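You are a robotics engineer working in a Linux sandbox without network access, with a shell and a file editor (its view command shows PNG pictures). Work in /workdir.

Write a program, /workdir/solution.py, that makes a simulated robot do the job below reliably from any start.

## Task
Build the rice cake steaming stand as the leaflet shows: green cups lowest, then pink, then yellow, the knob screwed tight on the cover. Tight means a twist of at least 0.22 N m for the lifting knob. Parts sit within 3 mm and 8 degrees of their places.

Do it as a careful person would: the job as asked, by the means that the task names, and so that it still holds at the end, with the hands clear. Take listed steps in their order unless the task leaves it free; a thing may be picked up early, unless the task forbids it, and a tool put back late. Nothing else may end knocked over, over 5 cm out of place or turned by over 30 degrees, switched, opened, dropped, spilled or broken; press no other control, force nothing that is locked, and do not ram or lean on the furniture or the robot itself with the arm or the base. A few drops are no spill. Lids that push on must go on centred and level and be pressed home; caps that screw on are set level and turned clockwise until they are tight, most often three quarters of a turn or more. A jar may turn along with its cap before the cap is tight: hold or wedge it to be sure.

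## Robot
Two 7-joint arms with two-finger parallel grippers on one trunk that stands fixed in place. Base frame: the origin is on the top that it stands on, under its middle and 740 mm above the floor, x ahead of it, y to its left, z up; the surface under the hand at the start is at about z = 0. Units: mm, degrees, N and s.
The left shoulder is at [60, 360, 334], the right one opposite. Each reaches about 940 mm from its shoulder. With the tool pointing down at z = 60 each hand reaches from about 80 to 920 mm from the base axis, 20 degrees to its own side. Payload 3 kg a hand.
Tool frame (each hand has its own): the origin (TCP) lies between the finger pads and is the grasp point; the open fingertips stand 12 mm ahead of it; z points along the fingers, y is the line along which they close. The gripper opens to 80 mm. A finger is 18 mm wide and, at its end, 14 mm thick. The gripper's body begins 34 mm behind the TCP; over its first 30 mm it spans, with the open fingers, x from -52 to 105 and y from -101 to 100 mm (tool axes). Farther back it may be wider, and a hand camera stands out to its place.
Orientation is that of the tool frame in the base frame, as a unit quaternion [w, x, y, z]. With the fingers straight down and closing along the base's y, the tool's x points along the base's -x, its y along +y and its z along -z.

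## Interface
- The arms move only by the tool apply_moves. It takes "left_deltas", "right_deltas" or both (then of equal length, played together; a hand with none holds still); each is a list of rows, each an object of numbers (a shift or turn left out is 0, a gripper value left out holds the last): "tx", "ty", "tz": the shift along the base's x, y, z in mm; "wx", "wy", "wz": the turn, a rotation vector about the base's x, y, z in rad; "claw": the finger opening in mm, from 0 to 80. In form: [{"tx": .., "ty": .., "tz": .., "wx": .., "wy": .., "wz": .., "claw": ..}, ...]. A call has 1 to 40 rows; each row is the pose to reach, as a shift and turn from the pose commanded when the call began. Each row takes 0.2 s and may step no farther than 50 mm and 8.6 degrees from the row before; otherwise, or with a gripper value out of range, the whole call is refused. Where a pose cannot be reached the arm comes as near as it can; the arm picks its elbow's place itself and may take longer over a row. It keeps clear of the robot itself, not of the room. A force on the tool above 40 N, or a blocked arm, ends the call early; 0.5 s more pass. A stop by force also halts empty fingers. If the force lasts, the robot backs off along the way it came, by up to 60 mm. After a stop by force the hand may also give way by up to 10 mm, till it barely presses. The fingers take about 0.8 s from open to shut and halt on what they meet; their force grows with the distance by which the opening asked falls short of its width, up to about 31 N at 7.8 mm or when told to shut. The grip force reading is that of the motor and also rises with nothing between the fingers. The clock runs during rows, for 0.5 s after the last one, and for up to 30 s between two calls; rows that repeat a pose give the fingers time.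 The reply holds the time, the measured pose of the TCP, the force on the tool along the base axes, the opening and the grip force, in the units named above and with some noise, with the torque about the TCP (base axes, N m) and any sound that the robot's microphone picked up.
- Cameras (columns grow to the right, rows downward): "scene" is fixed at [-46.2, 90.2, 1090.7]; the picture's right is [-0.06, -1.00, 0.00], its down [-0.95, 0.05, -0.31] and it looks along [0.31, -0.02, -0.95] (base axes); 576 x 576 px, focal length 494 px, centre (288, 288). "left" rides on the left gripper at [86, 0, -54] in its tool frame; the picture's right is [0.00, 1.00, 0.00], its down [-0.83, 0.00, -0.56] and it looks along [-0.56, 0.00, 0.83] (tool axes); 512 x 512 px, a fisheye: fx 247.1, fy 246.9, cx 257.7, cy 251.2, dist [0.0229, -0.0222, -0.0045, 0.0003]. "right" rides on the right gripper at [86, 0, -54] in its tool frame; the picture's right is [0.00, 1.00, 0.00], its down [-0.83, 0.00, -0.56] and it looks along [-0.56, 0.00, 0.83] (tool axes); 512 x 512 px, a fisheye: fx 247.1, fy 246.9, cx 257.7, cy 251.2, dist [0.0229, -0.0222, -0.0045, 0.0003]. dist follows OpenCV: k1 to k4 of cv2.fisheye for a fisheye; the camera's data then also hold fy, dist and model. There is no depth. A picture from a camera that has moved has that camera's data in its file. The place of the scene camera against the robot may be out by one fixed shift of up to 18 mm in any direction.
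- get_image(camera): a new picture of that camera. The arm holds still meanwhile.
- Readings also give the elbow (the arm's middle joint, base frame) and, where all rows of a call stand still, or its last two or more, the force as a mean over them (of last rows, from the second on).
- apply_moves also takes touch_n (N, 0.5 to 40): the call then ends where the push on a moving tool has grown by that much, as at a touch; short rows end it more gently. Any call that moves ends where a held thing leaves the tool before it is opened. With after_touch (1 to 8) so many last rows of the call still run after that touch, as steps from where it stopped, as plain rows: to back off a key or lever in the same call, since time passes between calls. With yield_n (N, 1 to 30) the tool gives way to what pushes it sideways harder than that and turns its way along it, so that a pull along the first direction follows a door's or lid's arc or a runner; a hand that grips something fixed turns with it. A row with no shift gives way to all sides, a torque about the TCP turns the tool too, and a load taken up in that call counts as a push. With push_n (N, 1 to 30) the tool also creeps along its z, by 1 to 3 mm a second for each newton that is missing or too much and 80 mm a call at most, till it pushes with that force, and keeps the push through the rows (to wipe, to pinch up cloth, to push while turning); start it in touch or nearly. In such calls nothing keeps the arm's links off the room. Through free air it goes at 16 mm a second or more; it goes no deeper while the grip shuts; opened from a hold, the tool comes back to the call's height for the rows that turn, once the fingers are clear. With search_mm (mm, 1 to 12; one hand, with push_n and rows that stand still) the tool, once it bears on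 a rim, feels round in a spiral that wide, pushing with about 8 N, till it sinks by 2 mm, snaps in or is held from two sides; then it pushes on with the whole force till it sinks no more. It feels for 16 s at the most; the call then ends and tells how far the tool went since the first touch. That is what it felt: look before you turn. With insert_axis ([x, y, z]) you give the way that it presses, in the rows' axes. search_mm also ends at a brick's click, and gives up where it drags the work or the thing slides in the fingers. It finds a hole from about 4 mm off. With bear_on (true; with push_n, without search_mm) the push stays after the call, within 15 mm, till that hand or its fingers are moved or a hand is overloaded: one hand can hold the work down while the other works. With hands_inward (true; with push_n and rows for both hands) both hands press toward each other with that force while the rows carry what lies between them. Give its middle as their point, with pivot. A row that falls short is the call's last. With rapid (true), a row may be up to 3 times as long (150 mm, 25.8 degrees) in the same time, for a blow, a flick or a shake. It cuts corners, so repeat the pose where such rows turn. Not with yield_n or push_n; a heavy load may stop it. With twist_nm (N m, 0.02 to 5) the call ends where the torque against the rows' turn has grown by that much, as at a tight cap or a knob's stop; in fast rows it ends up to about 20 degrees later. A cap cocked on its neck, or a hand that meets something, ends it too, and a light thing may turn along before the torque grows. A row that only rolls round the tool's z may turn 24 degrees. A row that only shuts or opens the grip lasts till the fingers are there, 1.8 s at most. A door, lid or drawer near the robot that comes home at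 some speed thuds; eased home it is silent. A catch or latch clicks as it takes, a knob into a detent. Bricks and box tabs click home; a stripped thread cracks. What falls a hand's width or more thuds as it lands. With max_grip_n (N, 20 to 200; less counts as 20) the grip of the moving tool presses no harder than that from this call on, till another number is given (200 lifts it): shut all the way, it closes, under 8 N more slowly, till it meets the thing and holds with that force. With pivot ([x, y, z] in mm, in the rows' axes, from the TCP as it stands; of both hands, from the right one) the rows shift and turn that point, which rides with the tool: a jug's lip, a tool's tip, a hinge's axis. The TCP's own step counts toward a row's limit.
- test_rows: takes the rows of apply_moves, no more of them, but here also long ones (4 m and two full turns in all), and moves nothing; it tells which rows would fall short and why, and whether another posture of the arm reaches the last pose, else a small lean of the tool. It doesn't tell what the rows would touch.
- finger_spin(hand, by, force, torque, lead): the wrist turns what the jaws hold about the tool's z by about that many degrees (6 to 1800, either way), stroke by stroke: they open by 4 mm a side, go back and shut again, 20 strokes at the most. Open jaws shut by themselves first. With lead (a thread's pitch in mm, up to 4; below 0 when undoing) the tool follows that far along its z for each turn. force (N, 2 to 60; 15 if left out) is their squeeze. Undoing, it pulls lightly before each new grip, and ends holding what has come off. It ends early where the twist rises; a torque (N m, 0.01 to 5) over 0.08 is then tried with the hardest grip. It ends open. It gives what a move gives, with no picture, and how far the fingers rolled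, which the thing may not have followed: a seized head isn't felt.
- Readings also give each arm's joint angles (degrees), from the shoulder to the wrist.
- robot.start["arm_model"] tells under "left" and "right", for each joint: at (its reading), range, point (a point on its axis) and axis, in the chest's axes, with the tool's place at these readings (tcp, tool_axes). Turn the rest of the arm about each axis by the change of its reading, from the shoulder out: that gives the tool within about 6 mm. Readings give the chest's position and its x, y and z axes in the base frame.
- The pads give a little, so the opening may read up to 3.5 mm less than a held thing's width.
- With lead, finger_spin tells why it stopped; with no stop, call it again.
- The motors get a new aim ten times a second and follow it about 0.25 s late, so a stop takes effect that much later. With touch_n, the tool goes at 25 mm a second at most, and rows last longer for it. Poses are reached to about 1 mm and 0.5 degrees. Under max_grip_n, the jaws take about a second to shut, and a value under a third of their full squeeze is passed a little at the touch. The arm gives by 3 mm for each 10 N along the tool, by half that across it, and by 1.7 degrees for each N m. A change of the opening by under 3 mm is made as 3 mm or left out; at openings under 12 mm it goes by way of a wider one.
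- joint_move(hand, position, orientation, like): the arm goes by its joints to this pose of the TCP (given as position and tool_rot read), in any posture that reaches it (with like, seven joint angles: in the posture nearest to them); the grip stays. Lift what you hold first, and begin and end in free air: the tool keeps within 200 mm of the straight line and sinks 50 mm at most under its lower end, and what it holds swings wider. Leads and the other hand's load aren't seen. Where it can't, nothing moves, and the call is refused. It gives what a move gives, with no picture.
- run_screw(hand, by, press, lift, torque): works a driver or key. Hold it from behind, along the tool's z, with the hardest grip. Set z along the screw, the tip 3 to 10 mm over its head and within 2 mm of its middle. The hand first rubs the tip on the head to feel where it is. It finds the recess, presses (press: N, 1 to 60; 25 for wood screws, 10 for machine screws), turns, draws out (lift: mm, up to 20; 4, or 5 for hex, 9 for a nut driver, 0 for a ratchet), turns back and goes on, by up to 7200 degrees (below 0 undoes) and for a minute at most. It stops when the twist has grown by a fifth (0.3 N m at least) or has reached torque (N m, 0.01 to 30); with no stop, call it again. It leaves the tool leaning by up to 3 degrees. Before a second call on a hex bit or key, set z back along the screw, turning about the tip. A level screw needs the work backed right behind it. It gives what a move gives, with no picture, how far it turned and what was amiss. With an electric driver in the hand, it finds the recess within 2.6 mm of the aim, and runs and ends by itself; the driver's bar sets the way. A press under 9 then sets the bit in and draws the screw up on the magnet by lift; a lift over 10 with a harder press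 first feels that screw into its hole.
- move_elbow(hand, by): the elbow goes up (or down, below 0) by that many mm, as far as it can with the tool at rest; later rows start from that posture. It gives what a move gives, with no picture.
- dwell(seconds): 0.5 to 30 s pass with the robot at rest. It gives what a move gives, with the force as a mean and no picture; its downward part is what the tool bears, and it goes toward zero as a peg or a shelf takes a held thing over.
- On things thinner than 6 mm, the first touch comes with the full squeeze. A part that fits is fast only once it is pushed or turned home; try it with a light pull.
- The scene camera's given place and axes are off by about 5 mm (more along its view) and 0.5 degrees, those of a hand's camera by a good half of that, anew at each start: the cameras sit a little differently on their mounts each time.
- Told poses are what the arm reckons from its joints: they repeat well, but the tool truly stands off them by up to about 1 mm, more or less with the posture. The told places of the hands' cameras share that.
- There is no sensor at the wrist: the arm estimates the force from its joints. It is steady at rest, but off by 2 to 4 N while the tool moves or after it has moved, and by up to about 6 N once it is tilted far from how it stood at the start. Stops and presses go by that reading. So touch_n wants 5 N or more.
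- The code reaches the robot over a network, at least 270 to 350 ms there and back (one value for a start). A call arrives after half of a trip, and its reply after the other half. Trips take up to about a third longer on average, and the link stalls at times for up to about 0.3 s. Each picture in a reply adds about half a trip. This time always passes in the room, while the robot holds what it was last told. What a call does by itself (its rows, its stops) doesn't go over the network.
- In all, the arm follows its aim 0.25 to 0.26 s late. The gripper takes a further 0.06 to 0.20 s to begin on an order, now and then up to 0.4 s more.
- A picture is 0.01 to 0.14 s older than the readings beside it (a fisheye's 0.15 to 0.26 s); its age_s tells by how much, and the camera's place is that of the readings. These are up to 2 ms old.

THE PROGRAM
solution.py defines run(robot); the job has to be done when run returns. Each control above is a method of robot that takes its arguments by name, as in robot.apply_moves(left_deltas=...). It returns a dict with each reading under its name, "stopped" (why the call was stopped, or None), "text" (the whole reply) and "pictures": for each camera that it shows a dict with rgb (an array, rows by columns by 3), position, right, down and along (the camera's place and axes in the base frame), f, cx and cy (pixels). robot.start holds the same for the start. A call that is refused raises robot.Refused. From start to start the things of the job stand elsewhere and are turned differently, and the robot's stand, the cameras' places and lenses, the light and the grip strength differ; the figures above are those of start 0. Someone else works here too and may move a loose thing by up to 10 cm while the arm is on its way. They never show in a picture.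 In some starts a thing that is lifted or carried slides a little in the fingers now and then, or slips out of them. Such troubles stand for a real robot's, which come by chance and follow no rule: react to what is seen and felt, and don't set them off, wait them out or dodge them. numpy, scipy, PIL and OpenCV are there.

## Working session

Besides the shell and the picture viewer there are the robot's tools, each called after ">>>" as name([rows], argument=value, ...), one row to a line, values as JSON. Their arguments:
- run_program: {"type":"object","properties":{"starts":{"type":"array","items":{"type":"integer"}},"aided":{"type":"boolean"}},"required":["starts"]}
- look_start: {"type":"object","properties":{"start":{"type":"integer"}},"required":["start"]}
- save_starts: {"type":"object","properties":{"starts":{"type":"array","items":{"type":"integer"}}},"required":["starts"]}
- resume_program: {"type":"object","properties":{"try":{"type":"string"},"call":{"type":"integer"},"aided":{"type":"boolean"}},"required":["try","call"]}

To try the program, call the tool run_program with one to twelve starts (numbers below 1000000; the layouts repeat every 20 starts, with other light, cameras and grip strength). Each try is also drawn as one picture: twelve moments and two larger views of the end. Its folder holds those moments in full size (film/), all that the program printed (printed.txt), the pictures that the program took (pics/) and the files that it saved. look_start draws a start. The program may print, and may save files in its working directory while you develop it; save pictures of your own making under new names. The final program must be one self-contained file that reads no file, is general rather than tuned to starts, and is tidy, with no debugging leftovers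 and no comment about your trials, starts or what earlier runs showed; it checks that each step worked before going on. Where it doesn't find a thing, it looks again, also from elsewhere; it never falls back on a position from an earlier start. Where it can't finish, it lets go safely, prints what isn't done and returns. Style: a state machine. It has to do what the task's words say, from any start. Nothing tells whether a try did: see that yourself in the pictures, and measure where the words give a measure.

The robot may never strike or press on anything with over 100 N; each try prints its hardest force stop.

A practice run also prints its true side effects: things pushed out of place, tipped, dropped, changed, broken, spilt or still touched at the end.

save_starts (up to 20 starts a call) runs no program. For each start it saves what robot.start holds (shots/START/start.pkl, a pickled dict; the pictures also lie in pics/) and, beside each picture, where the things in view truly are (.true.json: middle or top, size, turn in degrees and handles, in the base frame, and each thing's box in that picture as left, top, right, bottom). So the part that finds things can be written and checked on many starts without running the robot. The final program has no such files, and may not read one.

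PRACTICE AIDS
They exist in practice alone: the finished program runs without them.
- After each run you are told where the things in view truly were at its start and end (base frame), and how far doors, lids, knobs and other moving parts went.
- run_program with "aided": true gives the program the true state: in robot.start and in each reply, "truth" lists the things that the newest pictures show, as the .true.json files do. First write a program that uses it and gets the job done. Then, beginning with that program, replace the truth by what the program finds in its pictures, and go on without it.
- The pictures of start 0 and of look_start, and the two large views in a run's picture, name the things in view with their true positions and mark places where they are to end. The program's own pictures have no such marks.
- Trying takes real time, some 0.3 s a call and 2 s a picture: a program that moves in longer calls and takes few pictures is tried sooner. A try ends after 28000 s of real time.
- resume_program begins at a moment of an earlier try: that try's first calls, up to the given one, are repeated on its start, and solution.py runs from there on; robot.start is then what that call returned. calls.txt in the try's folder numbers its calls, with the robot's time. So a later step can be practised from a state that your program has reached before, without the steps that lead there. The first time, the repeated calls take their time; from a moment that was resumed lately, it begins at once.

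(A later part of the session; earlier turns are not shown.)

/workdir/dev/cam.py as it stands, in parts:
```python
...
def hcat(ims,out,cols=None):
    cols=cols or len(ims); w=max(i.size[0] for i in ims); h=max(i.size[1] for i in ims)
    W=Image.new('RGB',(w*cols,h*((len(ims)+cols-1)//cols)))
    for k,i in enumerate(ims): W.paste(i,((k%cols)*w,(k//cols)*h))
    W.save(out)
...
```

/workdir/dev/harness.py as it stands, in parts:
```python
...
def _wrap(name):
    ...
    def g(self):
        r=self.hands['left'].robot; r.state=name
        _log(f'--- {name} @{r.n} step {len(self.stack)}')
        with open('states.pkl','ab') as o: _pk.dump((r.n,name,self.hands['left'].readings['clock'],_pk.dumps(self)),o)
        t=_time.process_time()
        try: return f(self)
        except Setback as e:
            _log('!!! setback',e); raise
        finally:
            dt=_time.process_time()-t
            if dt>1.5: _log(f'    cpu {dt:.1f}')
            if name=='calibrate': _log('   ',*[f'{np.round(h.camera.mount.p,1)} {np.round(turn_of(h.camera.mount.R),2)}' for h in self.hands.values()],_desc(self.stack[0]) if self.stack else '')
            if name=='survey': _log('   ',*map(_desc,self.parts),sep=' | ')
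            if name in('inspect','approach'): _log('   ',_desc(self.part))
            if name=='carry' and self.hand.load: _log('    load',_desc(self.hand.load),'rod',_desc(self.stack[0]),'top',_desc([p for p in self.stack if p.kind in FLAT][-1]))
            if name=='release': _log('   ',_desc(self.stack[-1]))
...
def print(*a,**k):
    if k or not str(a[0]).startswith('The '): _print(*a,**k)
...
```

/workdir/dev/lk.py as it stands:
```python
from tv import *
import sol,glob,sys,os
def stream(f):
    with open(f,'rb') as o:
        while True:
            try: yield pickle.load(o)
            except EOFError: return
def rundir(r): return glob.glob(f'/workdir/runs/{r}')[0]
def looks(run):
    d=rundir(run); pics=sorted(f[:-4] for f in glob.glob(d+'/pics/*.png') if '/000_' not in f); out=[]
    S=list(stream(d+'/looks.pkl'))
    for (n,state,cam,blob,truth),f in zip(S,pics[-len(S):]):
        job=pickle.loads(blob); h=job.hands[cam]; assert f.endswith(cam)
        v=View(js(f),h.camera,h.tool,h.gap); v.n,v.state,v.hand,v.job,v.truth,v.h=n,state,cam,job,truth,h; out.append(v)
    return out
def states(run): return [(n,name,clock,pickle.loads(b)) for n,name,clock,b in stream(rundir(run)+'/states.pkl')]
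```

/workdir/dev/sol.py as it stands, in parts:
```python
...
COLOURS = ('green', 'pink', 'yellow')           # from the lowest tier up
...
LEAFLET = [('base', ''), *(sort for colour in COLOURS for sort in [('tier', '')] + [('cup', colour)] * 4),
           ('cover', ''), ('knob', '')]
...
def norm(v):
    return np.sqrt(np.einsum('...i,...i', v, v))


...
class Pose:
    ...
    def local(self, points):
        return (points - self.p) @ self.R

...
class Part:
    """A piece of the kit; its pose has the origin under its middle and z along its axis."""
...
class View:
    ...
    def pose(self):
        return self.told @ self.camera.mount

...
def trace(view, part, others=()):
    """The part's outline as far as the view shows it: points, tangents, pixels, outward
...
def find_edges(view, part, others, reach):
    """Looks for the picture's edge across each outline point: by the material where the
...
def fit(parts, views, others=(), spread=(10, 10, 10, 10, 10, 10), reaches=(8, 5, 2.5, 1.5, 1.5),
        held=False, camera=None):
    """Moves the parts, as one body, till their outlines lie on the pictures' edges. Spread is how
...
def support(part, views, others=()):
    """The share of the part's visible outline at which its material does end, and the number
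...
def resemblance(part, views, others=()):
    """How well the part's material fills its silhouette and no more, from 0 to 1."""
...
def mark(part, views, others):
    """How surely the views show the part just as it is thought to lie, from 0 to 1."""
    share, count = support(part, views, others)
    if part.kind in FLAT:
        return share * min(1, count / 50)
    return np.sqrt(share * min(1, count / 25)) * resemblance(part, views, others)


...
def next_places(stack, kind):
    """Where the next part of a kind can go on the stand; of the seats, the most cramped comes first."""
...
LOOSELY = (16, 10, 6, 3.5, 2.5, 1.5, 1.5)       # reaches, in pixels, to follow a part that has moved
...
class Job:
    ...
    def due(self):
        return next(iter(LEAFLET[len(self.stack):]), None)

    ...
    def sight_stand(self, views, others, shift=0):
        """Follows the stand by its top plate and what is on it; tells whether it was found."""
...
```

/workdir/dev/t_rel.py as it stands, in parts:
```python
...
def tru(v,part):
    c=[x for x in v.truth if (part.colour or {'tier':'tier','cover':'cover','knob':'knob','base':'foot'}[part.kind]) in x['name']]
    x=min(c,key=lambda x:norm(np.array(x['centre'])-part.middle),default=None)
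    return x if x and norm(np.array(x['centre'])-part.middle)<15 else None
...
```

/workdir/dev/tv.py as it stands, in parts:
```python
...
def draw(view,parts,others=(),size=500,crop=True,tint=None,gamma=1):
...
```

>>> run_program(starts=[10,11,12,13,14,15,16,17,18,19], aided=true)

```text
start 10: the program ran to its end; ended at 1166 s after 589 calls; force stops 0; side effects: none; picture: runs/027_start10/film.png
truly, at the start (base frame, mm): steaming tier middle [239.0, 300.0, 36.0], turned -103.0 degrees; green cake cup middle [370.0, -263.0, 29.0], turned -90.0 degrees; green cake cup middle [192.0, -248.0, 15.0], turned -174.0 degrees; green cake cup middle [375.0, -409.0, 29.0], turned 33.0 degrees; green cake cup middle [247.0, -448.0, 29.0], turned 148.0 degrees; steaming tier middle [457.0, 287.0, 36.0], turned -90.0 degrees; pink cake cup middle [474.0, -183.0, 29.0], turned 119.0 degrees; pink cake cup middle [282.0, -358.0, 29.0], turned 106.0 degrees; pink cake cup middle [375.0, -488.0, 16.0], turned 130.0 degrees; pink cake cup middle [473.0, -270.0, 29.0], turned -145.0 degrees; steaming tier middle [295.0, 118.0, 36.0], turned -90.0 degrees; yellow cake cup middle [298.0, -218.0, 29.0], turned -97.0 degrees; yellow cake cup middle [449.0, -360.0, 29.0], turned -163.0 degrees; yellow cake cup middle [394.0, -164.0, 29.0], turned 58.0 degrees; yellow cake cup middle [352.0, -337.0, 29.0], turned -109.0 degrees; drip cover middle [523.0, 62.0, 25.0], turned -139.0 degrees
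truly, at the end (base frame, mm): steaming tier middle [305.0, -49.0, 146.0], turned 180.0 degrees; green cake cup middle [272.0, -15.0, 42.0], turned -81.0 degrees; steaming tier middle [305.0, -49.0, 102.0], turned 180.0 degrees; pink cake cup middle [271.0, -16.0, 86.0], turned 166.0 degrees; pink cake cup middle [340.0, -15.0, 86.0], turned -100.0 degrees; steaming tier middle [305.0, -48.0, 58.0], turned 179.0 degrees; yellow cake cup middle [339.0, -82.0, 130.0], turned -115.0 degrees; yellow cake cup middle [340.0, -14.0, 130.0], turned -62.0 degrees; yellow cake cup middle [271.0, -83.0, 130.0], turned -96.0 degrees; yellow cake cup middle [271.0, -14.0, 130.0], turned -60.0 degrees; drip cover middle [305.0, -49.0, 179.0], turned 177.0 degrees; lifting knob middle [305.0, -49.0, 203.0], turned -168.0 degrees
Setback: something slipped out of the right hand.
Setback: something slipped out of the left hand.
Setback: something slipped out of the left hand.
Setback: something slipped out of the left hand.
calls 589 clock 1165.6 real 1952 cpu 87 step 18

start 11: the program ran to its end; ended at 993 s after 526 calls; force stops 0; side effects: none; picture: runs/027_start11/film.png
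truly, at the start (base frame, mm): steaming tier middle [265.0, 440.0, 36.0], turned -2.0 degrees; green cake cup middle [496.0, -311.0, 29.0], turned -101.0 degrees; green cake cup middle [223.0, -115.0, 29.0], turned 23.0 degrees; green cake cup middle [371.0, -411.0, 15.0], turned 156.0 degrees; green cake cup middle [300.0, -281.0, 29.0], turned -160.0 degrees; steaming tier middle [447.0, 428.0, 36.0], turned 12.0 degrees; pink cake cup middle [463.0, -47.0, 29.0], turned 86.0 degrees; pink cake cup middle [199.0, -291.0, 19.0], turned -110.0 degrees; pink cake cup middle [474.0, -232.0, 29.0], turned 43.0 degrees; pink cake cup middle [482.0, -143.0, 29.0], turned -93.0 degrees; steaming tier middle [295.0, 218.0, 36.0], turned -90.0 degrees; yellow cake cup middle [199.0, -366.0, 16.0], turned -173.0 degrees; yellow cake cup middle [422.0, -324.0, 29.0], turned -166.0 degrees; yellow cake cup middle [363.0, -62.0, 29.0], turned -156.0 degrees; yellow cake cup middle [370.0, -241.0, 29.0], turned -90.0 degrees; drip cover middle [513.0, 150.0, 25.0], turned -169.0 degrees
truly, at the end (base frame, mm): steaming tier middle [305.0, 50.0, 146.0], turned 179.0 degrees; green cake cup middle [273.0, 85.0, 42.0], turned 109.0 degrees; green cake cup middle [341.0, 82.0, 42.0], turned 160.0 degrees; steaming tier middle [305.0, 50.0, 102.0], turned -1.0 degrees; pink cake cup middle [272.0, 83.0, 86.0], turned -77.0 degrees; pink cake cup middle [340.0, 84.0, 86.0], turned 71.0 degrees; steaming tier middle [305.0, 49.0, 58.0], turned -93.0 degrees; yellow cake cup middle [270.0, 16.0, 130.0], turned 97.0 degrees; yellow cake cup middle [270.0, 85.0, 130.0], turned -23.0 degrees; yellow cake cup middle [339.0, 83.0, 130.0], turned -86.0 degrees; drip cover middle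 [305.0, 50.0, 179.0], turned 176.0 degrees; lifting knob middle [305.0, 50.0, 203.0], turned 175.0 degrees; snake plant middle [610.0, -690.0, 250.0], turned -60.0 degrees
Setback: the tier did not go over the rod.
Setback: the left hand fell short.
calls 525 clock 993.3 real 1715 cpu 61 step 18

start 12: the program ran to its end; ended at 837 s after 451 calls; force stops 0; side effects: none; picture: runs/027_start12/film.png
truly, at the start (base frame, mm): steaming tier middle [242.0, 322.0, 36.0], turned 81.0 degrees; green cake cup middle [375.0, -371.0, 29.0], turned -47.0 degrees; green cake cup middle [186.0, -163.0, 15.0], turned 1.0 degrees; green cake cup middle [455.0, -290.0, 29.0], turned -142.0 degrees; green cake cup middle [193.0, -253.0, 15.0], turned -48.0 degrees; steaming tier middle [545.0, 310.0, 35.0], turned -129.0 degrees; pink cake cup middle [508.0, -154.0, 29.0], turned -14.0 degrees; pink cake cup middle [259.0, -169.0, 29.0], turned 87.0 degrees; pink cake cup middle [359.0, -456.0, 29.0], turned 127.0 degrees; pink cake cup middle [439.0, -196.0, 29.0], turned 121.0 degrees; steaming tier middle [224.0, 110.0, 36.0], turned 94.0 degrees; yellow cake cup middle [242.0, -382.0, 29.0], turned -53.0 degrees; yellow cake cup middle [485.0, -441.0, 29.0], turned 155.0 degrees; yellow cake cup middle [425.0, -115.0, 29.0], turned 128.0 degrees; yellow cake cup middle [460.0, -366.0, 29.0], turned 158.0 degrees; drip cover middle [457.0, 118.0, 25.0], turned -90.0 degrees
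truly, at the end (base frame, mm): steaming tier middle [306.0, -49.0, 146.0], turned 91.0 degrees; steaming tier middle [306.0, -49.0, 102.0], turned 179.0 degrees; steaming tier middle [306.0, -49.0, 58.0], turned 90.0 degrees; yellow cake cup middle [271.0, -15.0, 130.0], turned 119.0 degrees; drip cover middle [306.0, -48.0, 179.0], turned -91.0 degrees; lifting knob middle [306.0, -49.0, 203.0], turned -28.0 degrees; glazed planter middle [620.0, 700.0, 85.0], turned -90.0 degrees
calls 451 clock 837.3 real 1542 cpu 59 step 18

start 13: the program ran to its end; ended at 962 s after 509 calls; force stops 1, the hardest at 40 N; side effects: none; picture: runs/027_start13/film.png
truly, at the start (base frame, mm): steaming tier middle [295.0, 387.0, 36.0], turned -90.0 degrees; green cake cup middle [340.0, -86.0, 29.0], turned 23.0 degrees; green cake cup middle [198.0, 2.0, 16.0], turned 47.0 degrees; green cake cup middle [438.0, -328.0, 29.0], turned 88.0 degrees; green cake cup middle [199.0, -131.0, 19.0], turned 148.0 degrees; steaming tier middle [497.0, 401.0, 36.0], turned -7.0 degrees; pink cake cup middle [413.0, -85.0, 29.0], turned -46.0 degrees; pink cake cup middle [261.0, -299.0, 29.0], turned -153.0 degrees; pink cake cup middle [418.0, -416.0, 15.0], turned -84.0 degrees; pink cake cup middle [497.0, -13.0, 29.0], turned 13.0 degrees; steaming tier middle [295.0, 218.0, 36.0], turned -90.0 degrees; yellow cake cup middle [288.0, -183.0, 29.0], turned -136.0 degrees; yellow cake cup middle [357.0, -399.0, 15.0], turned -173.0 degrees; yellow cake cup middle [471.0, -159.0, 29.0], turned 46.0 degrees; yellow cake cup middle [370.0, -241.0, 29.0], turned -90.0 degrees; drip cover middle [552.0, 218.0, 23.0], turned -176.0 degrees
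truly, at the end (base frame, mm): steaming tier middle [307.0, 50.0, 146.0], turned -93.0 degrees; green cake cup middle [273.0, 16.0, 42.0], turned -43.0 degrees; steaming tier middle [308.0, 50.0, 102.0], turned -93.0 degrees; pink cake cup middle [275.0, 84.0, 86.0], turned 58.0 degrees; pink cake cup middle [273.0, 17.0, 86.0], turned -170.0 degrees; steaming tier middle [308.0, 50.0, 58.0], turned -92.0 degrees; yellow cake cup middle [276.0, 85.0, 130.0], turned -57.0 degrees; yellow cake cup middle [271.0, 18.0, 130.0], turned 141.0 degrees; drip cover middle [308.0, 50.0, 179.0], turned 178.0 degrees; lifting knob middle [308.0, 50.0, 203.0], turned 66.0 degrees; snake plant middle [610.0, -690.0, 250.0], turned -60.0 degrees
calls 509 clock 961.4 real 1807 cpu 67 step 18

start 14: the program ran to its end; ended at 1191 s after 635 calls; force stops 0; side effects: none; picture: runs/027_start14/film.png
truly, at the start (base frame, mm): steaming tier middle [285.0, 380.0, 36.0], turned 96.0 degrees; green cake cup middle [350.0, -228.0, 29.0], turned -96.0 degrees; green cake cup middle [193.0, -144.0, 19.0], turned 42.0 degrees; green cake cup middle [448.0, -297.0, 29.0], turned -81.0 degrees; green cake cup middle [304.0, -438.0, 16.0], turned 98.0 degrees; steaming tier middle [541.0, 351.0, 35.0], turned -87.0 degrees; pink cake cup middle [447.0, -194.0, 29.0], turned 33.0 degrees; pink cake cup middle [199.0, -334.0, 19.0], turned -163.0 degrees; pink cake cup middle [481.0, -437.0, 16.0], turned -146.0 degrees; pink cake cup middle [457.0, -68.0, 29.0], turned -78.0 degrees; steaming tier middle [295.0, 168.0, 36.0], turned -90.0 degrees; yellow cake cup middle [247.0, -245.0, 29.0], turned -128.0 degrees; yellow cake cup middle [377.0, -303.0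, 29.0], turned 16.0 degrees; yellow cake cup middle [371.0, -442.0, 19.0], turned 132.0 degrees; yellow cake cup middle [340.0, -111.0, 29.0], turned -57.0 degrees; drip cover middle [520.0, 148.0, 25.0], turned 14.0 degrees
truly, at the end (base frame, mm): steaming tier middle [305.0, 0.0, 146.0], turned 87.0 degrees; green cake cup middle [272.0, 35.0, 42.0], turned 78.0 degrees; steaming tier middle [305.0, 0.0, 102.0], turned -93.0 degrees; pink cake cup middle [272.0, 36.0, 86.0], turned 76.0 degrees; steaming tier middle [304.0, -1.0, 58.0], turned -92.0 degrees; yellow cake cup middle [273.0, 35.0, 130.0], turned 104.0 degrees; drip cover middle [304.0, 0.0, 179.0], turned -2.0 degrees; lifting knob middle [305.0, -1.0, 203.0], turned -66.0 degrees
Setback: the pink cup is not where it was.
calls 635 clock 1190.9 real 1934 cpu 83 step 18

start 15: the program ran to its end; ended at 1376 s after 678 calls; force stops 0; side effects: none; picture: runs/027_start15/film.png
truly, at the start (base frame, mm): steaming tier middle [237.0, 443.0, 36.0], turned -141.0 degrees; green cake cup middle [401.0, -140.0, 29.0], turned 102.0 degrees; green cake cup middle [288.0, -253.0, 29.0], turned 91.0 degrees; green cake cup middle [366.0, -392.0, 15.0], turned -39.0 degrees; green cake cup middle [191.0, -359.0, 19.0], turned 77.0 degrees; steaming tier middle [478.0, 391.0, 36.0], turned 5.0 degrees; pink cake cup middle [433.0, -60.0, 29.0], turned -87.0 degrees; pink cake cup middle [274.0, -339.0, 29.0], turned -113.0 degrees; pink cake cup middle [461.0, -397.0, 15.0], turned -11.0 degrees; pink cake cup middle [473.0, -124.0, 29.0], turned 19.0 degrees; steaming tier middle [216.0, 215.0, 36.0], turned 86.0 degrees; yellow cake cup middle [237.0, -99.0,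 29.0], turned 64.0 degrees; yellow cake cup middle [443.0, -273.0, 29.0], turned 175.0 degrees; yellow cake cup middle [366.0, -69.0, 29.0], turned 73.0 degrees; yellow cake cup middle [349.0, -277.0, 29.0], turned 8.0 degrees; drip cover middle [556.0, 152.0, 22.0], turned 158.0 degrees
truly, at the end (base frame, mm): steaming tier middle [308.0, 50.0, 146.0], turned 88.0 degrees; green cake cup middle [342.0, 84.0, 42.0], turned 17.0 degrees; steaming tier middle [307.0, 50.0, 102.0], turned -1.0 degrees; pink cake cup middle [343.0, 83.0, 86.0], turned -13.0 degrees; steaming tier middle [307.0, 50.0, 58.0], turned 88.0 degrees; yellow cake cup middle [342.0, 82.0, 130.0], turned -155.0 degrees; drip cover middle [308.0, 49.0, 179.0], turned 179.0 degrees; lifting knob middle [307.0, 50.0, 203.0], turned -131.0 degrees; snake plant middle [610.0, -690.0, 250.0], turned -60.0 degrees
Setback: the left hand fell short.
Setback: the left hand fell short.
Setback: the right hand fell short.
Setback: the right hand fell short.
Setback: the left hand fell short.
Setback: a cup has left its seat.
calls 677 clock 1375.8 real 2121 cpu 118 step 18

start 16: the program ran to its end; ended at 1028 s after 550 calls; force stops 0; side effects: none; picture: runs/027_start16/film.png
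truly, at the start (base frame, mm): steaming tier middle [224.0, 537.0, 36.0], turned -179.0 degrees; green cake cup middle [425.0, -241.0, 29.0], turned -81.0 degrees; green cake cup middle [261.0, -21.0, 29.0], turned 103.0 degrees; green cake cup middle [395.0, 38.0, 29.0], turned 2.0 degrees; green cake cup middle [236.0, -287.0, 19.0], turned 66.0 degrees; steaming tier middle [493.0, 503.0, 36.0], turned -64.0 degrees; pink cake cup middle [484.0, 2.0, 29.0], turned 169.0 degrees; pink cake cup middle [252.0, -176.0, 29.0], turned -66.0 degrees; pink cake cup middle [342.0, -243.0, 29.0], turned 5.0 degrees; pink cake cup middle [403.0, -306.0, 15.0], turned 15.0 degrees; steaming tier middle [295.0, 318.0, 36.0], turned -90.0 degrees; yellow cake cup middle [193.0, 63.0, 19.0], turned 135.0 degrees; yellow cake cup middle [493.0, -220.0, 29.0], turned -150.0 degrees; yellow cake cup middle [460.0, -65.0, 29.0], turned 67.0 degrees; yellow cake cup middle [370.0, -141.0, 29.0], turned -90.0 degrees; drip cover middle [513.0, 298.0, 25.0], turned 86.0 degrees
truly, at the end (base frame, mm): steaming tier middle [305.0, 151.0, 146.0], turned -1.0 degrees; green cake cup middle [340.0, 116.0, 42.0], turned -119.0 degrees; steaming tier middle [305.0, 151.0, 102.0], turned -91.0 degrees; pink cake cup middle [341.0, 184.0, 86.0], turned -113.0 degrees; pink cake cup middle [339.0, 117.0, 86.0], turned -101.0 degrees; steaming tier middle [306.0, 151.0, 58.0], turned 179.0 degrees; yellow cake cup middle [339.0, 116.0, 130.0], turned -151.0 degrees; yellow cake cup middle [340.0, 185.0, 130.0], turned 114.0 degrees; yellow cake cup middle [272.0, 117.0, 130.0], turned 65.0 degrees; drip cover middle [305.0, 151.0, 179.0], turned 90.0 degrees; lifting knob middle [305.0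, 151.0, 203.0], turned -134.0 degrees; snake plant middle [610.0, -590.0, 250.0], turned -60.0 degrees
Setback: the fingers missed the pink cup.
calls 549 clock 1027.7 real 1713 cpu 75 step 18

start 17: the program ran to its end; ended at 1199 s after 621 calls; force stops 0; side effects: none; picture: runs/027_start17/film.png
truly, at the start (base frame, mm): steaming tier middle [210.0, 289.0, 35.0], turned 94.0 degrees; green cake cup middle [423.0, -116.0, 29.0], turned 117.0 degrees; green cake cup middle [282.0, -332.0, 29.0], turned 154.0 degrees; green cake cup middle [458.0, -364.0, 29.0], turned 52.0 degrees; green cake cup middle [315.0, -487.0, 20.0], turned 107.0 degrees; steaming tier middle [516.0, 358.0, 36.0], turned 121.0 degrees; pink cake cup middle [501.0, -127.0, 29.0], turned -147.0 degrees; pink cake cup middle [186.0, -216.0, 15.0], turned 52.0 degrees; pink cake cup middle [404.0, -460.0, 29.0], turned -28.0 degrees; pink cake cup middle [455.0, -263.0, 29.0], turned -90.0 degrees; steaming tier middle [295.0, 118.0, 36.0], turned -90.0 degrees; yellow cake cup middle [197.0, -374.0, 20.0], turned -94.0 degrees; yellow cake cup middle [482.0, -461.0, 29.0], turned 28.0 degrees; yellow cake cup middle [370.0, -185.0, 29.0], turned -90.0 degrees; yellow cake cup middle [367.0, -289.0, 29.0], turned 139.0 degrees; drip cover middle [518.0, 93.0, 25.0], turned -169.0 degrees
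truly, at the end (base frame, mm): steaming tier middle [305.0, -50.0, 146.0], turned -2.0 degrees; steaming tier middle [305.0, -50.0, 102.0], turned 90.0 degrees; pink cake cup middle [272.0, -16.0, 86.0], turned -81.0 degrees; steaming tier middle [305.0, -50.0, 58.0], turned -90.0 degrees; yellow cake cup middle [341.0, -17.0, 130.0], turned -82.0 degrees; yellow cake cup middle [274.0, -16.0, 130.0], turned 46.0 degrees; yellow cake cup middle [270.0, -82.0, 130.0], turned -174.0 degrees; yellow cake cup middle [337.0, -86.0, 130.0], turned 22.0 degrees; drip cover middle [518.0, 93.0, 25.0], turned -169.0 degrees; lifting knob middle [458.0, -32.0, 28.0], turned -102.0 degrees
Setback: the tier is not where it was.
Setback: the yellow cup is not where it was.
Setback: the cup did not go into its seat.
Setback: the cup did not go into its seat.
Setback: a cup has left its seat.
Setback: no yellow cup is in sight.
Setback: no yellow cup is in sight.
Setback: no yellow cup is in sight.
Setback: no yellow cup is in sight.
Setback: no yellow cup is in sight.
Setback: no yellow cup is in sight.
Setback: no yellow cup is in sight.
Setback: no yellow cup is in sight.
Setback: no yellow cup is in sight.
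Not done: yellow cup, cover, knob, tightening the knob
calls 620 clock 1199.0 real 1427 cpu 99 step 15

start 18: the program ran to its end; ended at 1397 s after 713 calls; force stops 0; side effects: none; picture: runs/027_start18/film.png
truly, at the start (base frame, mm): steaming tier middle [251.0, 456.0, 36.0], turned -28.0 degrees; green cake cup middle [444.0, -145.0, 29.0], turned 83.0 degrees; green cake cup middle [270.0, -105.0, 29.0], turned 135.0 degrees; green cake cup middle [369.0, -388.0, 16.0], turned 67.0 degrees; green cake cup middle [192.0, -71.0, 15.0], turned -177.0 degrees; steaming tier middle [496.0, 392.0, 36.0], turned -99.0 degrees; pink cake cup middle [442.0, -14.0, 29.0], turned 166.0 degrees; pink cake cup middle [198.0, -316.0, 16.0], turned 133.0 degrees; pink cake cup middle [370.0, -319.0, 29.0], turned -90.0 degrees; pink cake cup middle [366.0, -83.0, 29.0], turned 33.0 degrees; steaming tier middle [309.0, 266.0, 36.0], turned 179.0 degrees; yellow cake cup middle [188.0, 89.0, 15.0], turned -135.0 degrees; yellow cake cup middle [456.0, -385.0, 19.0], turned -112.0 degrees; yellow cake cup middle [468.0, -236.0, 29.0], turned 161.0 degrees; yellow cake cup middle [376.0, -164.0, 29.0], turned 153.0 degrees; drip cover middle [491.0, 181.0, 25.0], turned -108.0 degrees
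truly, at the end (base frame, mm): steaming tier middle [306.0, 50.0, 146.0], turned 179.0 degrees; green cake cup middle [340.0, 86.0, 42.0], turned -141.0 degrees; steaming tier middle [305.0, 50.0, 102.0], turned -179.0 degrees; pink cake cup middle [338.0, 84.0, 86.0], turned -100.0 degrees; steaming tier middle [306.0, 50.0, 58.0], turned -178.0 degrees; drip cover middle [306.0, 50.0, 179.0], turned -89.0 degrees; lifting knob middle [306.0, 50.0, 203.0], turned 93.0 degrees; snake plant middle [610.0, -690.0, 250.0], turned -60.0 degrees
Setback: the fingers missed the tier.
Setback: a cup has left its seat.
Setback: no yellow cup is in sight.
Setback: no yellow cup is in sight.
Setback: no yellow cup is in sight.
Setback: the part does not sit in its place.
Setback: no knob is in sight.
calls 712 clock 1396.8 real 2200 cpu 100 step 18

start 19: the program ran to its end; ended at 882 s after 468 calls; force stops 0; side effects: none; picture: runs/027_start19/film.png
truly, at the start (base frame, mm): steaming tier middle [255.0, 378.0, 35.0], turned -122.0 degrees; green cake cup middle [433.0, -127.0, 29.0], turned -173.0 degrees; green cake cup middle [231.0, -178.0, 29.0], turned -15.0 degrees; green cake cup middle [497.0, -356.0, 29.0], turned 75.0 degrees; green cake cup middle [285.0, -419.0, 29.0], turned -90.0 degrees; steaming tier middle [507.0, 328.0, 36.0], turned -152.0 degrees; pink cake cup middle [400.0, -191.0, 29.0], turned 173.0 degrees; pink cake cup middle [200.0, -467.0, 16.0], turned 179.0 degrees; pink cake cup middle [425.0, -493.0, 15.0], turned 146.0 degrees; pink cake cup middle [361.0, -270.0, 29.0], turned 129.0 degrees; steaming tier middle [205.0, 158.0, 35.0], turned -108.0 degrees; yellow cake cup middle [248.0, -351.0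, 29.0], turned -131.0 degrees; yellow cake cup middle [455.0, -419.0, 29.0], turned -90.0 degrees; yellow cake cup middle [357.0, -413.0, 29.0], turned 58.0 degrees; yellow cake cup middle [432.0, -324.0, 29.0], turned 17.0 degrees; drip cover middle [514.0, 101.0, 25.0], turned 89.0 degrees
truly, at the end (base frame, mm): steaming tier middle [304.0, -50.0, 146.0], turned -89.0 degrees; green cake cup middle [271.0, -83.0, 42.0], turned 27.0 degrees; green cake cup middle [339.0, -83.0, 42.0], turned -32.0 degrees; green cake cup middle [270.0, -15.0, 42.0], turned 93.0 degrees; steaming tier middle [304.0, -50.0, 58.0], turned -180.0 degrees; pink cake cup middle [339.0, -83.0, 86.0], turned 159.0 degrees; pink cake cup middle [270.0, -15.0, 86.0], turned -46.0 degrees; pink cake cup middle [271.0, -83.0, 86.0], turned 138.0 degrees; steaming tier middle [305.0, -49.0, 102.0], turned -180.0 degrees; yellow cake cup middle [270.0, -17.0, 130.0], turned -54.0 degrees; yellow cake cup middle [337.0, -15.0, 130.0], turned 38.0 degrees; yellow cake cup middle [339.0, -84.0, 130.0], turned 52.0 degrees; yellow cake cup middle [270.0, -84.0, 130.0], turned 162.0 degrees; drip cover middle [304.0, -50.0, 179.0], turned 92.0 degrees; glazed planter middle [620.0, 700.0, 85.0], turned -90.0 degrees; snake plant middle [610.0, -790.0, 250.0], turned -60.0 degrees
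calls 468 clock 881.5 real 1635 cpu 59 step 18
```

```bash
cd /workdir/dev; cat > t_au.py <<'E'
from lk import *
from t_rel import tru
rows=[];bad=[]
for run in sys.argv[1:]:
    L=looks(run)
    for v in L:
        if v.state!='audit': continue
        j=v.job; j.sight_stand([v],j.parts); colour=j.stack[-1].colour; del j.stack[j.top+1:]; P=[]
        for place in next_places(j.stack,'cup'):
            p=Part('cup',place,colour,True); fit([p],[v],j.parts,(2,2,5,4,4,5),LOOSELY[2:]); t=tru(v,p); off=place.local(p.pose.p); P.append(p)
            sh,c=support(p,[v],j.parts); r=resemblance(p,[v],j.parts); m=mark(p,[v],j.parts)
            rows.append((run[-2:],v.n,colour,m,sh,c,r,p.pose.tilt,norm(off[:2]),off[2],t['tilt'] if t else -1))
            if m<.35 or p.pose.tilt>6 or norm(off[:2])>3.2 or abs(off[2])>3.5: print(rows[-1][:3],np.round(rows[-1][3:],2).tolist(),t and t['centre']); bad.append((v,P,j))
for name in COLOURS:
    A=np.array([r[3:] for r in rows if r[2]==name],float)
    print(name,len(A),'min',np.round(np.nanmin(A,0),2).tolist(),'med',np.round(np.nanmedian(A,0),2).tolist(),'max',np.round(np.nanmax(A,0),2).tolist())
seen=[];ims=[]
for v,P,j in bad:
    if v not in seen and len(seen)<3: seen.append(v); ims+=[draw(v,P,j.parts,340),draw(v,P,j.parts,340,tint=P[0].colour)]
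hcat(ims[::2]+ims[1::2],'/tmp/a.png',len(seen))
E
python3 t_au.py 027_start1{0,1,2,3,4,5,6,7,8,9}
```

```text
('15', 552, 'yellow') [0.3, 0.14, 48.0, 0.8, 0.58, 0.12, -1.6, 0.0] [270.0, 17.0, 130.0]
('17', 512, 'yellow') [0.29, 0.13, 48.0, 0.79, 0.25, 0.4, -0.26, 0.0] [270.0, -82.0, 130.0]
('18', 396, 'yellow') [0.15, 0.08, 62.0, 0.53, 1.72, 0.43, -3.18, 0.0] [270.0, 16.0, 130.0]
green 40 min [0.74, 0.9, 21.0, 0.78, 0.09, 0.07, -3.42, 0.0] med [0.92, 1.0, 55.5, 0.94, 0.39, 0.47, -0.92, 0.0] max [0.96, 1.0, 62.0, 0.96, 1.88, 1.38, 0.69, 0.0]
pink 40 min [0.89, 0.98, 48.0, 0.89, 0.15, 0.13, -2.18, 0.0] med [0.94, 1.0, 60.0, 0.94, 0.77, 0.73, -0.67, 0.0] max [0.97, 1.0, 62.0, 0.97, 2.6, 1.85, 0.48, 0.0]
yellow 40 min [0.15, 0.08, 48.0, 0.53, 0.2, 0.12, -3.18, 0.0] med [0.57, 0.46, 60.0, 0.83, 0.77, 0.78, -0.65, 0.0] max [0.8, 0.83, 62.0, 0.89, 2.98, 1.72, 0.32, 0.0]
```

View /tmp/a.png

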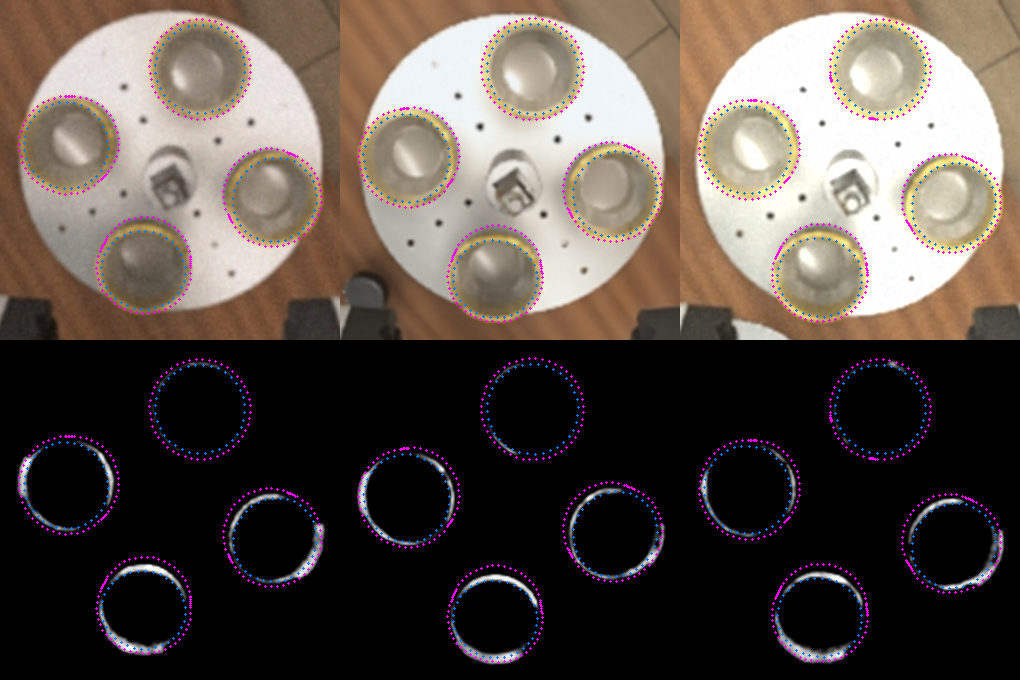

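```bash
cd /workdir/dev; cat > t_ag.py <<'E'
from lk import *
from t_rel import tru
def agreement(part, views, others, reach):
    count = sum(len(trace(view, part, others)[0]) for view in views)
    return sum(len(find_edges(view, part, others, reach)[0]) for view in views) / max(count, 1)
R={}
for run in sys.argv[1:]:
    L=looks(run)
    for i,v in enumerate(L):
        j=v.job
        if not j.stack or j.stack[j.top].kind!='tier': continue
        rec=v.state=='audit' or (v.state=='survey' and norm(v.pose.p-j.stack[j.top].pose.p)<290)
        rel=v.state=='release' and j.due[0]=='cup'
        relt=v.state=='carry' and j.due[0]=='cup' and 0
        if not(rec or rel): continue
        colour=LEAFLET[j.top+1][1]
        if rec: j.sight_stand([v],j.parts); del j.stack[j.top+1:]
        for place in next_places(j.stack,'cup') if rec else [j.reach.aim]:
            p=Part('cup',place,colour,True); fit([p],[v],j.parts,(2,2,5,4,4,5),LOOSELY[2:]); t=tru(v,Part('cup',place,colour)); off=place.local(p.pose.p)
            a=agreement(p,[v],j.parts,1); m=mark(p,[v],j.parts)
            R.setdefault(('above' if rec else 'side',colour,bool(t and t['tilt']<3)),[]).append((a,m,p.pose.tilt,norm(off[:2]),abs(off[2])))
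for k,A in sorted(R.items()):
    A=np.array(A); print(k,len(A),'min',np.round(A.min(0),2).tolist(),'med',np.round(np.median(A,0),2).tolist(),'max',np.round(A.max(0),2).tolist())
E
python3 t_ag.py 027_start1{0,1,2,3,4,5,6,7,8,9}; for s in 17 18; do ./lg 027_start$s | grep -E "^---|setback|find_placed" | sed -E 's/^--- //; s/ step /:/; s/ +mark\[find_placed\]/m/; s/!!! setback//; s/ y-?[0-9.]+$//' | tr '\n' ';' | sed -E 's/.*(approach @[0-9]+:11)/\1/' | cut -c1-2300; echo; done
```

```text
('above', 'green', False) 6 min [0.06, 0.0, 0.12, 0.14, 0.17] med [0.14, 0.0, 0.37, 0.24, 0.46] max [0.19, 0.0, 0.59, 0.34, 1.6]
('above', 'green', True) 62 min [0.69, 0.74, 0.09, 0.07, 0.09] med [0.93, 0.92, 0.46, 0.52, 0.79] max [1.0, 0.96, 1.88, 1.48, 3.42]
('above', 'pink', False) 5 min [0.13, 0.0, 0.21, 0.11, 0.25] med [0.18, 0.0, 0.92, 0.47, 0.67] max [0.22, 0.01, 1.8, 0.83, 1.85]
('above', 'pink', True) 43 min [0.81, 0.89, 0.15, 0.13, 0.02] med [0.93, 0.94, 0.74, 0.71, 0.63] max [0.99, 0.97, 2.6, 1.85, 2.18]
('above', 'yellow', False) 13 min [0.11, 0.0, 0.26, 0.07, 0.16] med [0.16, 0.0, 0.66, 0.36, 0.95] max [0.21, 0.0, 1.59, 0.85, 1.53]
('above', 'yellow', True) 127 min [0.7, 0.0, 0.14, 0.1, 0.01] med [0.94, 0.47, 0.88, 0.8, 0.66] max [1.0, 0.8, 2.98, 1.93, 3.31]
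('side', 'green', True) 40 min [0.69, 0.7, 0.4, 0.09, 0.52] med [0.9, 0.81, 0.83, 0.88, 1.0] max [0.97, 0.87, 1.34, 1.84, 1.57]
('side', 'pink', True) 40 min [0.76, 0.77, 0.38, 0.08, 0.41] med [0.91, 0.88, 0.86, 1.05, 1.02] max [0.99, 0.94, 2.35, 2.4, 1.75]
('side', 'yellow', True) 40 min [0.61, 0.4, 0.23, 0.1, 0.34] med [0.91, 0.6, 1.01, 1.01, 1.09] max [0.99, 0.72, 2.24, 2.32, 2.83]
approach @301:11;grasp @304:11;carry @307:11;thread @310:11;release @315:11;m 0.69 tier [305.4,-49.1,123.5] t0.2;choose @318:12;approach @318:12;grasp @324:12;carry @327:12;seat @331:12;release @333:12;m 0.53 yellow cup [272.1,-81.7,113.0] t1.9;choose @336:13;approach @336:13;grasp @341:13;carry @344:13;seat @348:13;release @350:13;m 0.60 yellow cup [337.8,-81.2,113.0] t2.0;choose @353:14;inspect @353:14;choose @358:14;approach @358:14;grasp @363:14;carry @366:14;seat @370:14;release @372:14;m 0.51 yellow cup [273.2,-17.2,113.3] t2.0;choose @375:15;approach @375:15;grasp @381:15;carry @384:15;put_aside @384:15;choose @389:15;inspect @389:15; the yellow cup is not where it was;recover @397:15;survey @397:15;m 0.40 yellow cup [271.7,-82.3,113.1] t1.0;m 0.44 yellow cup [338.9,-83.3,114.4] t1.1;m 0.19 yellow cup [272.3,-14.6,112.2] t2.1;m 0.00 yellow cup [340.3,-16.4,115.5] t1.1;choose @409:14;inspect @409:14;choose @415:14;approach @415:14;grasp @418:14;carry @421:14;seat @429:14; the cup did not go into its seat;recover @431:14;carry @432:14;put_aside @432:14;survey @439:14;m 0.36 yellow cup [270.4,-81.8,113.8] t0.8;m 0.41 yellow cup [337.7,-84.8,114.5] t0.6;m 0.15 yellow cup [273.2,-13.7,113.4] t0.2;m 0.00 yellow cup [340.3,-17.4,114.1] t0.7;choose @452:14;approach @452:14;grasp @457:14;carry @460:14;seat @465:14; the cup did not go into its seat;recover @468:14;carry @469:14;put_aside @469:14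;survey @478:14;m 0.35 yellow cup [270.8,-81.8,114.8] t2.1;m 0.60 yellow cup [337.2,-86.1,115.8] t0.1;m 0.50 yellow cup [274.3,-16.2,114.7] t0.3;m 0.00 yellow cup [341.4,-18.5,115.1] t0.4;choose @491:15;approach @491:15;grasp @496:15;carry @499:15;seat @502:15;release @504:15;m 0.63 yellow cup [340.2,-18.2,114.3] t0.8;audit @507:16;m 0.00 cover [305.7,-50.9,167.2] t0.8;m 0.29 yellow cup [270.2,-82.4,114.9] t0.3;m 0.55 yellow cup [337.4,-86.2,115.7] t0.6;m 0.29 yellow cup [270.2,-82.4,114.9] t0.3;m 0.50 yellow cup [274.3,-16.2,115.0] t0.4;m 0.29 yellow cup [270.2,-82.4,114.9] t0.3;m 0.49 yellow cup [341.4,-17.3,114.8] t1.2;m 0.29 yellow cup [270.2,-82.4,114.9] t0.3; a cup has left its seat;recover @512:15;survey @512:15;m 0.32 yellow cup [270.0,-81.1,112.9] t1.0;m 0.43 yellow cup [337.1,-85.3,114.0] t0.7;m 0.14 yellow cup [274.0,-14.5,112.8] t1.2;m 0.44 yellow cup [340.9,-1

approach @267:11;grasp @273:11;carry @276:11;thread @281:11;release @286:11;m 0.74 tier [304.6,49.2,123.9] t0.1;choose @289:12;approach @289:12;grasp @296:12;carry @299:12;seat @303:12;release @305:12;m 0.55 yellow cup [272.7,84.4,113.4] t1.7;choose @308:13;approach @308:13;grasp @312:13;carry @315:13;seat @318:13;release @320:13;m 0.69 yellow cup [339.6,82.2,113.6] t2.2;choose @323:14;inspect @323:14;choose @331:14;approach @331:14;grasp @335:14;carry @338:14;seat @343:14;release @345:14;m 0.51 yellow cup [271.0,16.9,114.3] t0.9;choose @348:15;approach @348:15;grasp @357:15;carry @360:15;put_aside @360:15;choose @370:15;inspect @370:15;choose @377:15;approach @377:15;grasp @381:15;carry @384:15;seat @387:15;release @389:15;m 0.69 yellow cup [337.1,16.8,114.0] t0.6;audit @392:16;m 0.00 cover [306.6,50.7,167.4] t2.1;m 0.46 yellow cup [272.1,84.8,114.5] t0.7;m 0.49 yellow cup [340.6,83.1,115.3] t1.1;m 0.15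 yellow cup [270.8,16.3,112.7] t1.7;m 0.42 yellow cup [338.0,16.8,114.1] t0.7;m 0.15 yellow cup [270.8,16.3,112.7] t1.7; a cup has left its seat;recover @396:15;survey @396:15;m 0.28 yellow cup [271.7,83.7,114.7] t0.5;m 0.44 yellow cup [339.9,82.0,115.9] t1.0;m 0.28 yellow cup [271.7,83.7,114.7] t0.5;m 0.50 yellow cup [270.2,16.1,115.5] t1.2;m 0.28 yellow cup [271.7,83.7,114.7] t0.5;m 0.53 yellow cup [337.0,15.3,115.0] t1.0;m 0.28 yellow cup [271.7,83.7,114.7] t0.5;choose @408:15; no yellow cup is in sight;recover @408:15;survey @409:15;m 0.45 yellow cup [271.6,84.7,114.5] t0.7;m 0.52 yellow cup [340.4,83.2,114.7] t0.7;m 0.21 yellow cup [270.5,16.8,112.7] t2.1;m 0.49 yellow cup [337.7,16.9,113.4] t0.9;m 0.21 yellow cup [270.5,16.8,112.7] t2.1;choose @421:15; no yellow cup is in sight;recover @421:15;survey @421:15;m 0.23 yellow cup [271.7,83.9,115.0] t0.5;m 0.51 yellow cup [339.9,82.2,115.9] t1.1;m 0.23 yellow cup [271.7,83.9,115.0] t0.5;m 0.48 yellow cup [270.2,16.1,115.1] t0.8;m 0.23 yellow cup [271.7,83.9,115.0] t0.5;m 0.47 yellow cup [337.2,15.4,114.9] t1.0;m 0.23 yellow cup [271.7,83.9,115.0] t0.5;choose @433:15; no yellow cup is in sight;recover @433:15;survey @433:15;m 0.55 yellow cup [271.9,84.2,115.6] t0.5;m 0.51 yellow cup [340.5,83.0,114.5] t0.7;m 0.34 yellow cup [271.2,16.6,113.8] t2.4;m 0.48 yellow cup [337.3,16.2,115.2] t0.6;choose @445:16;approac
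```

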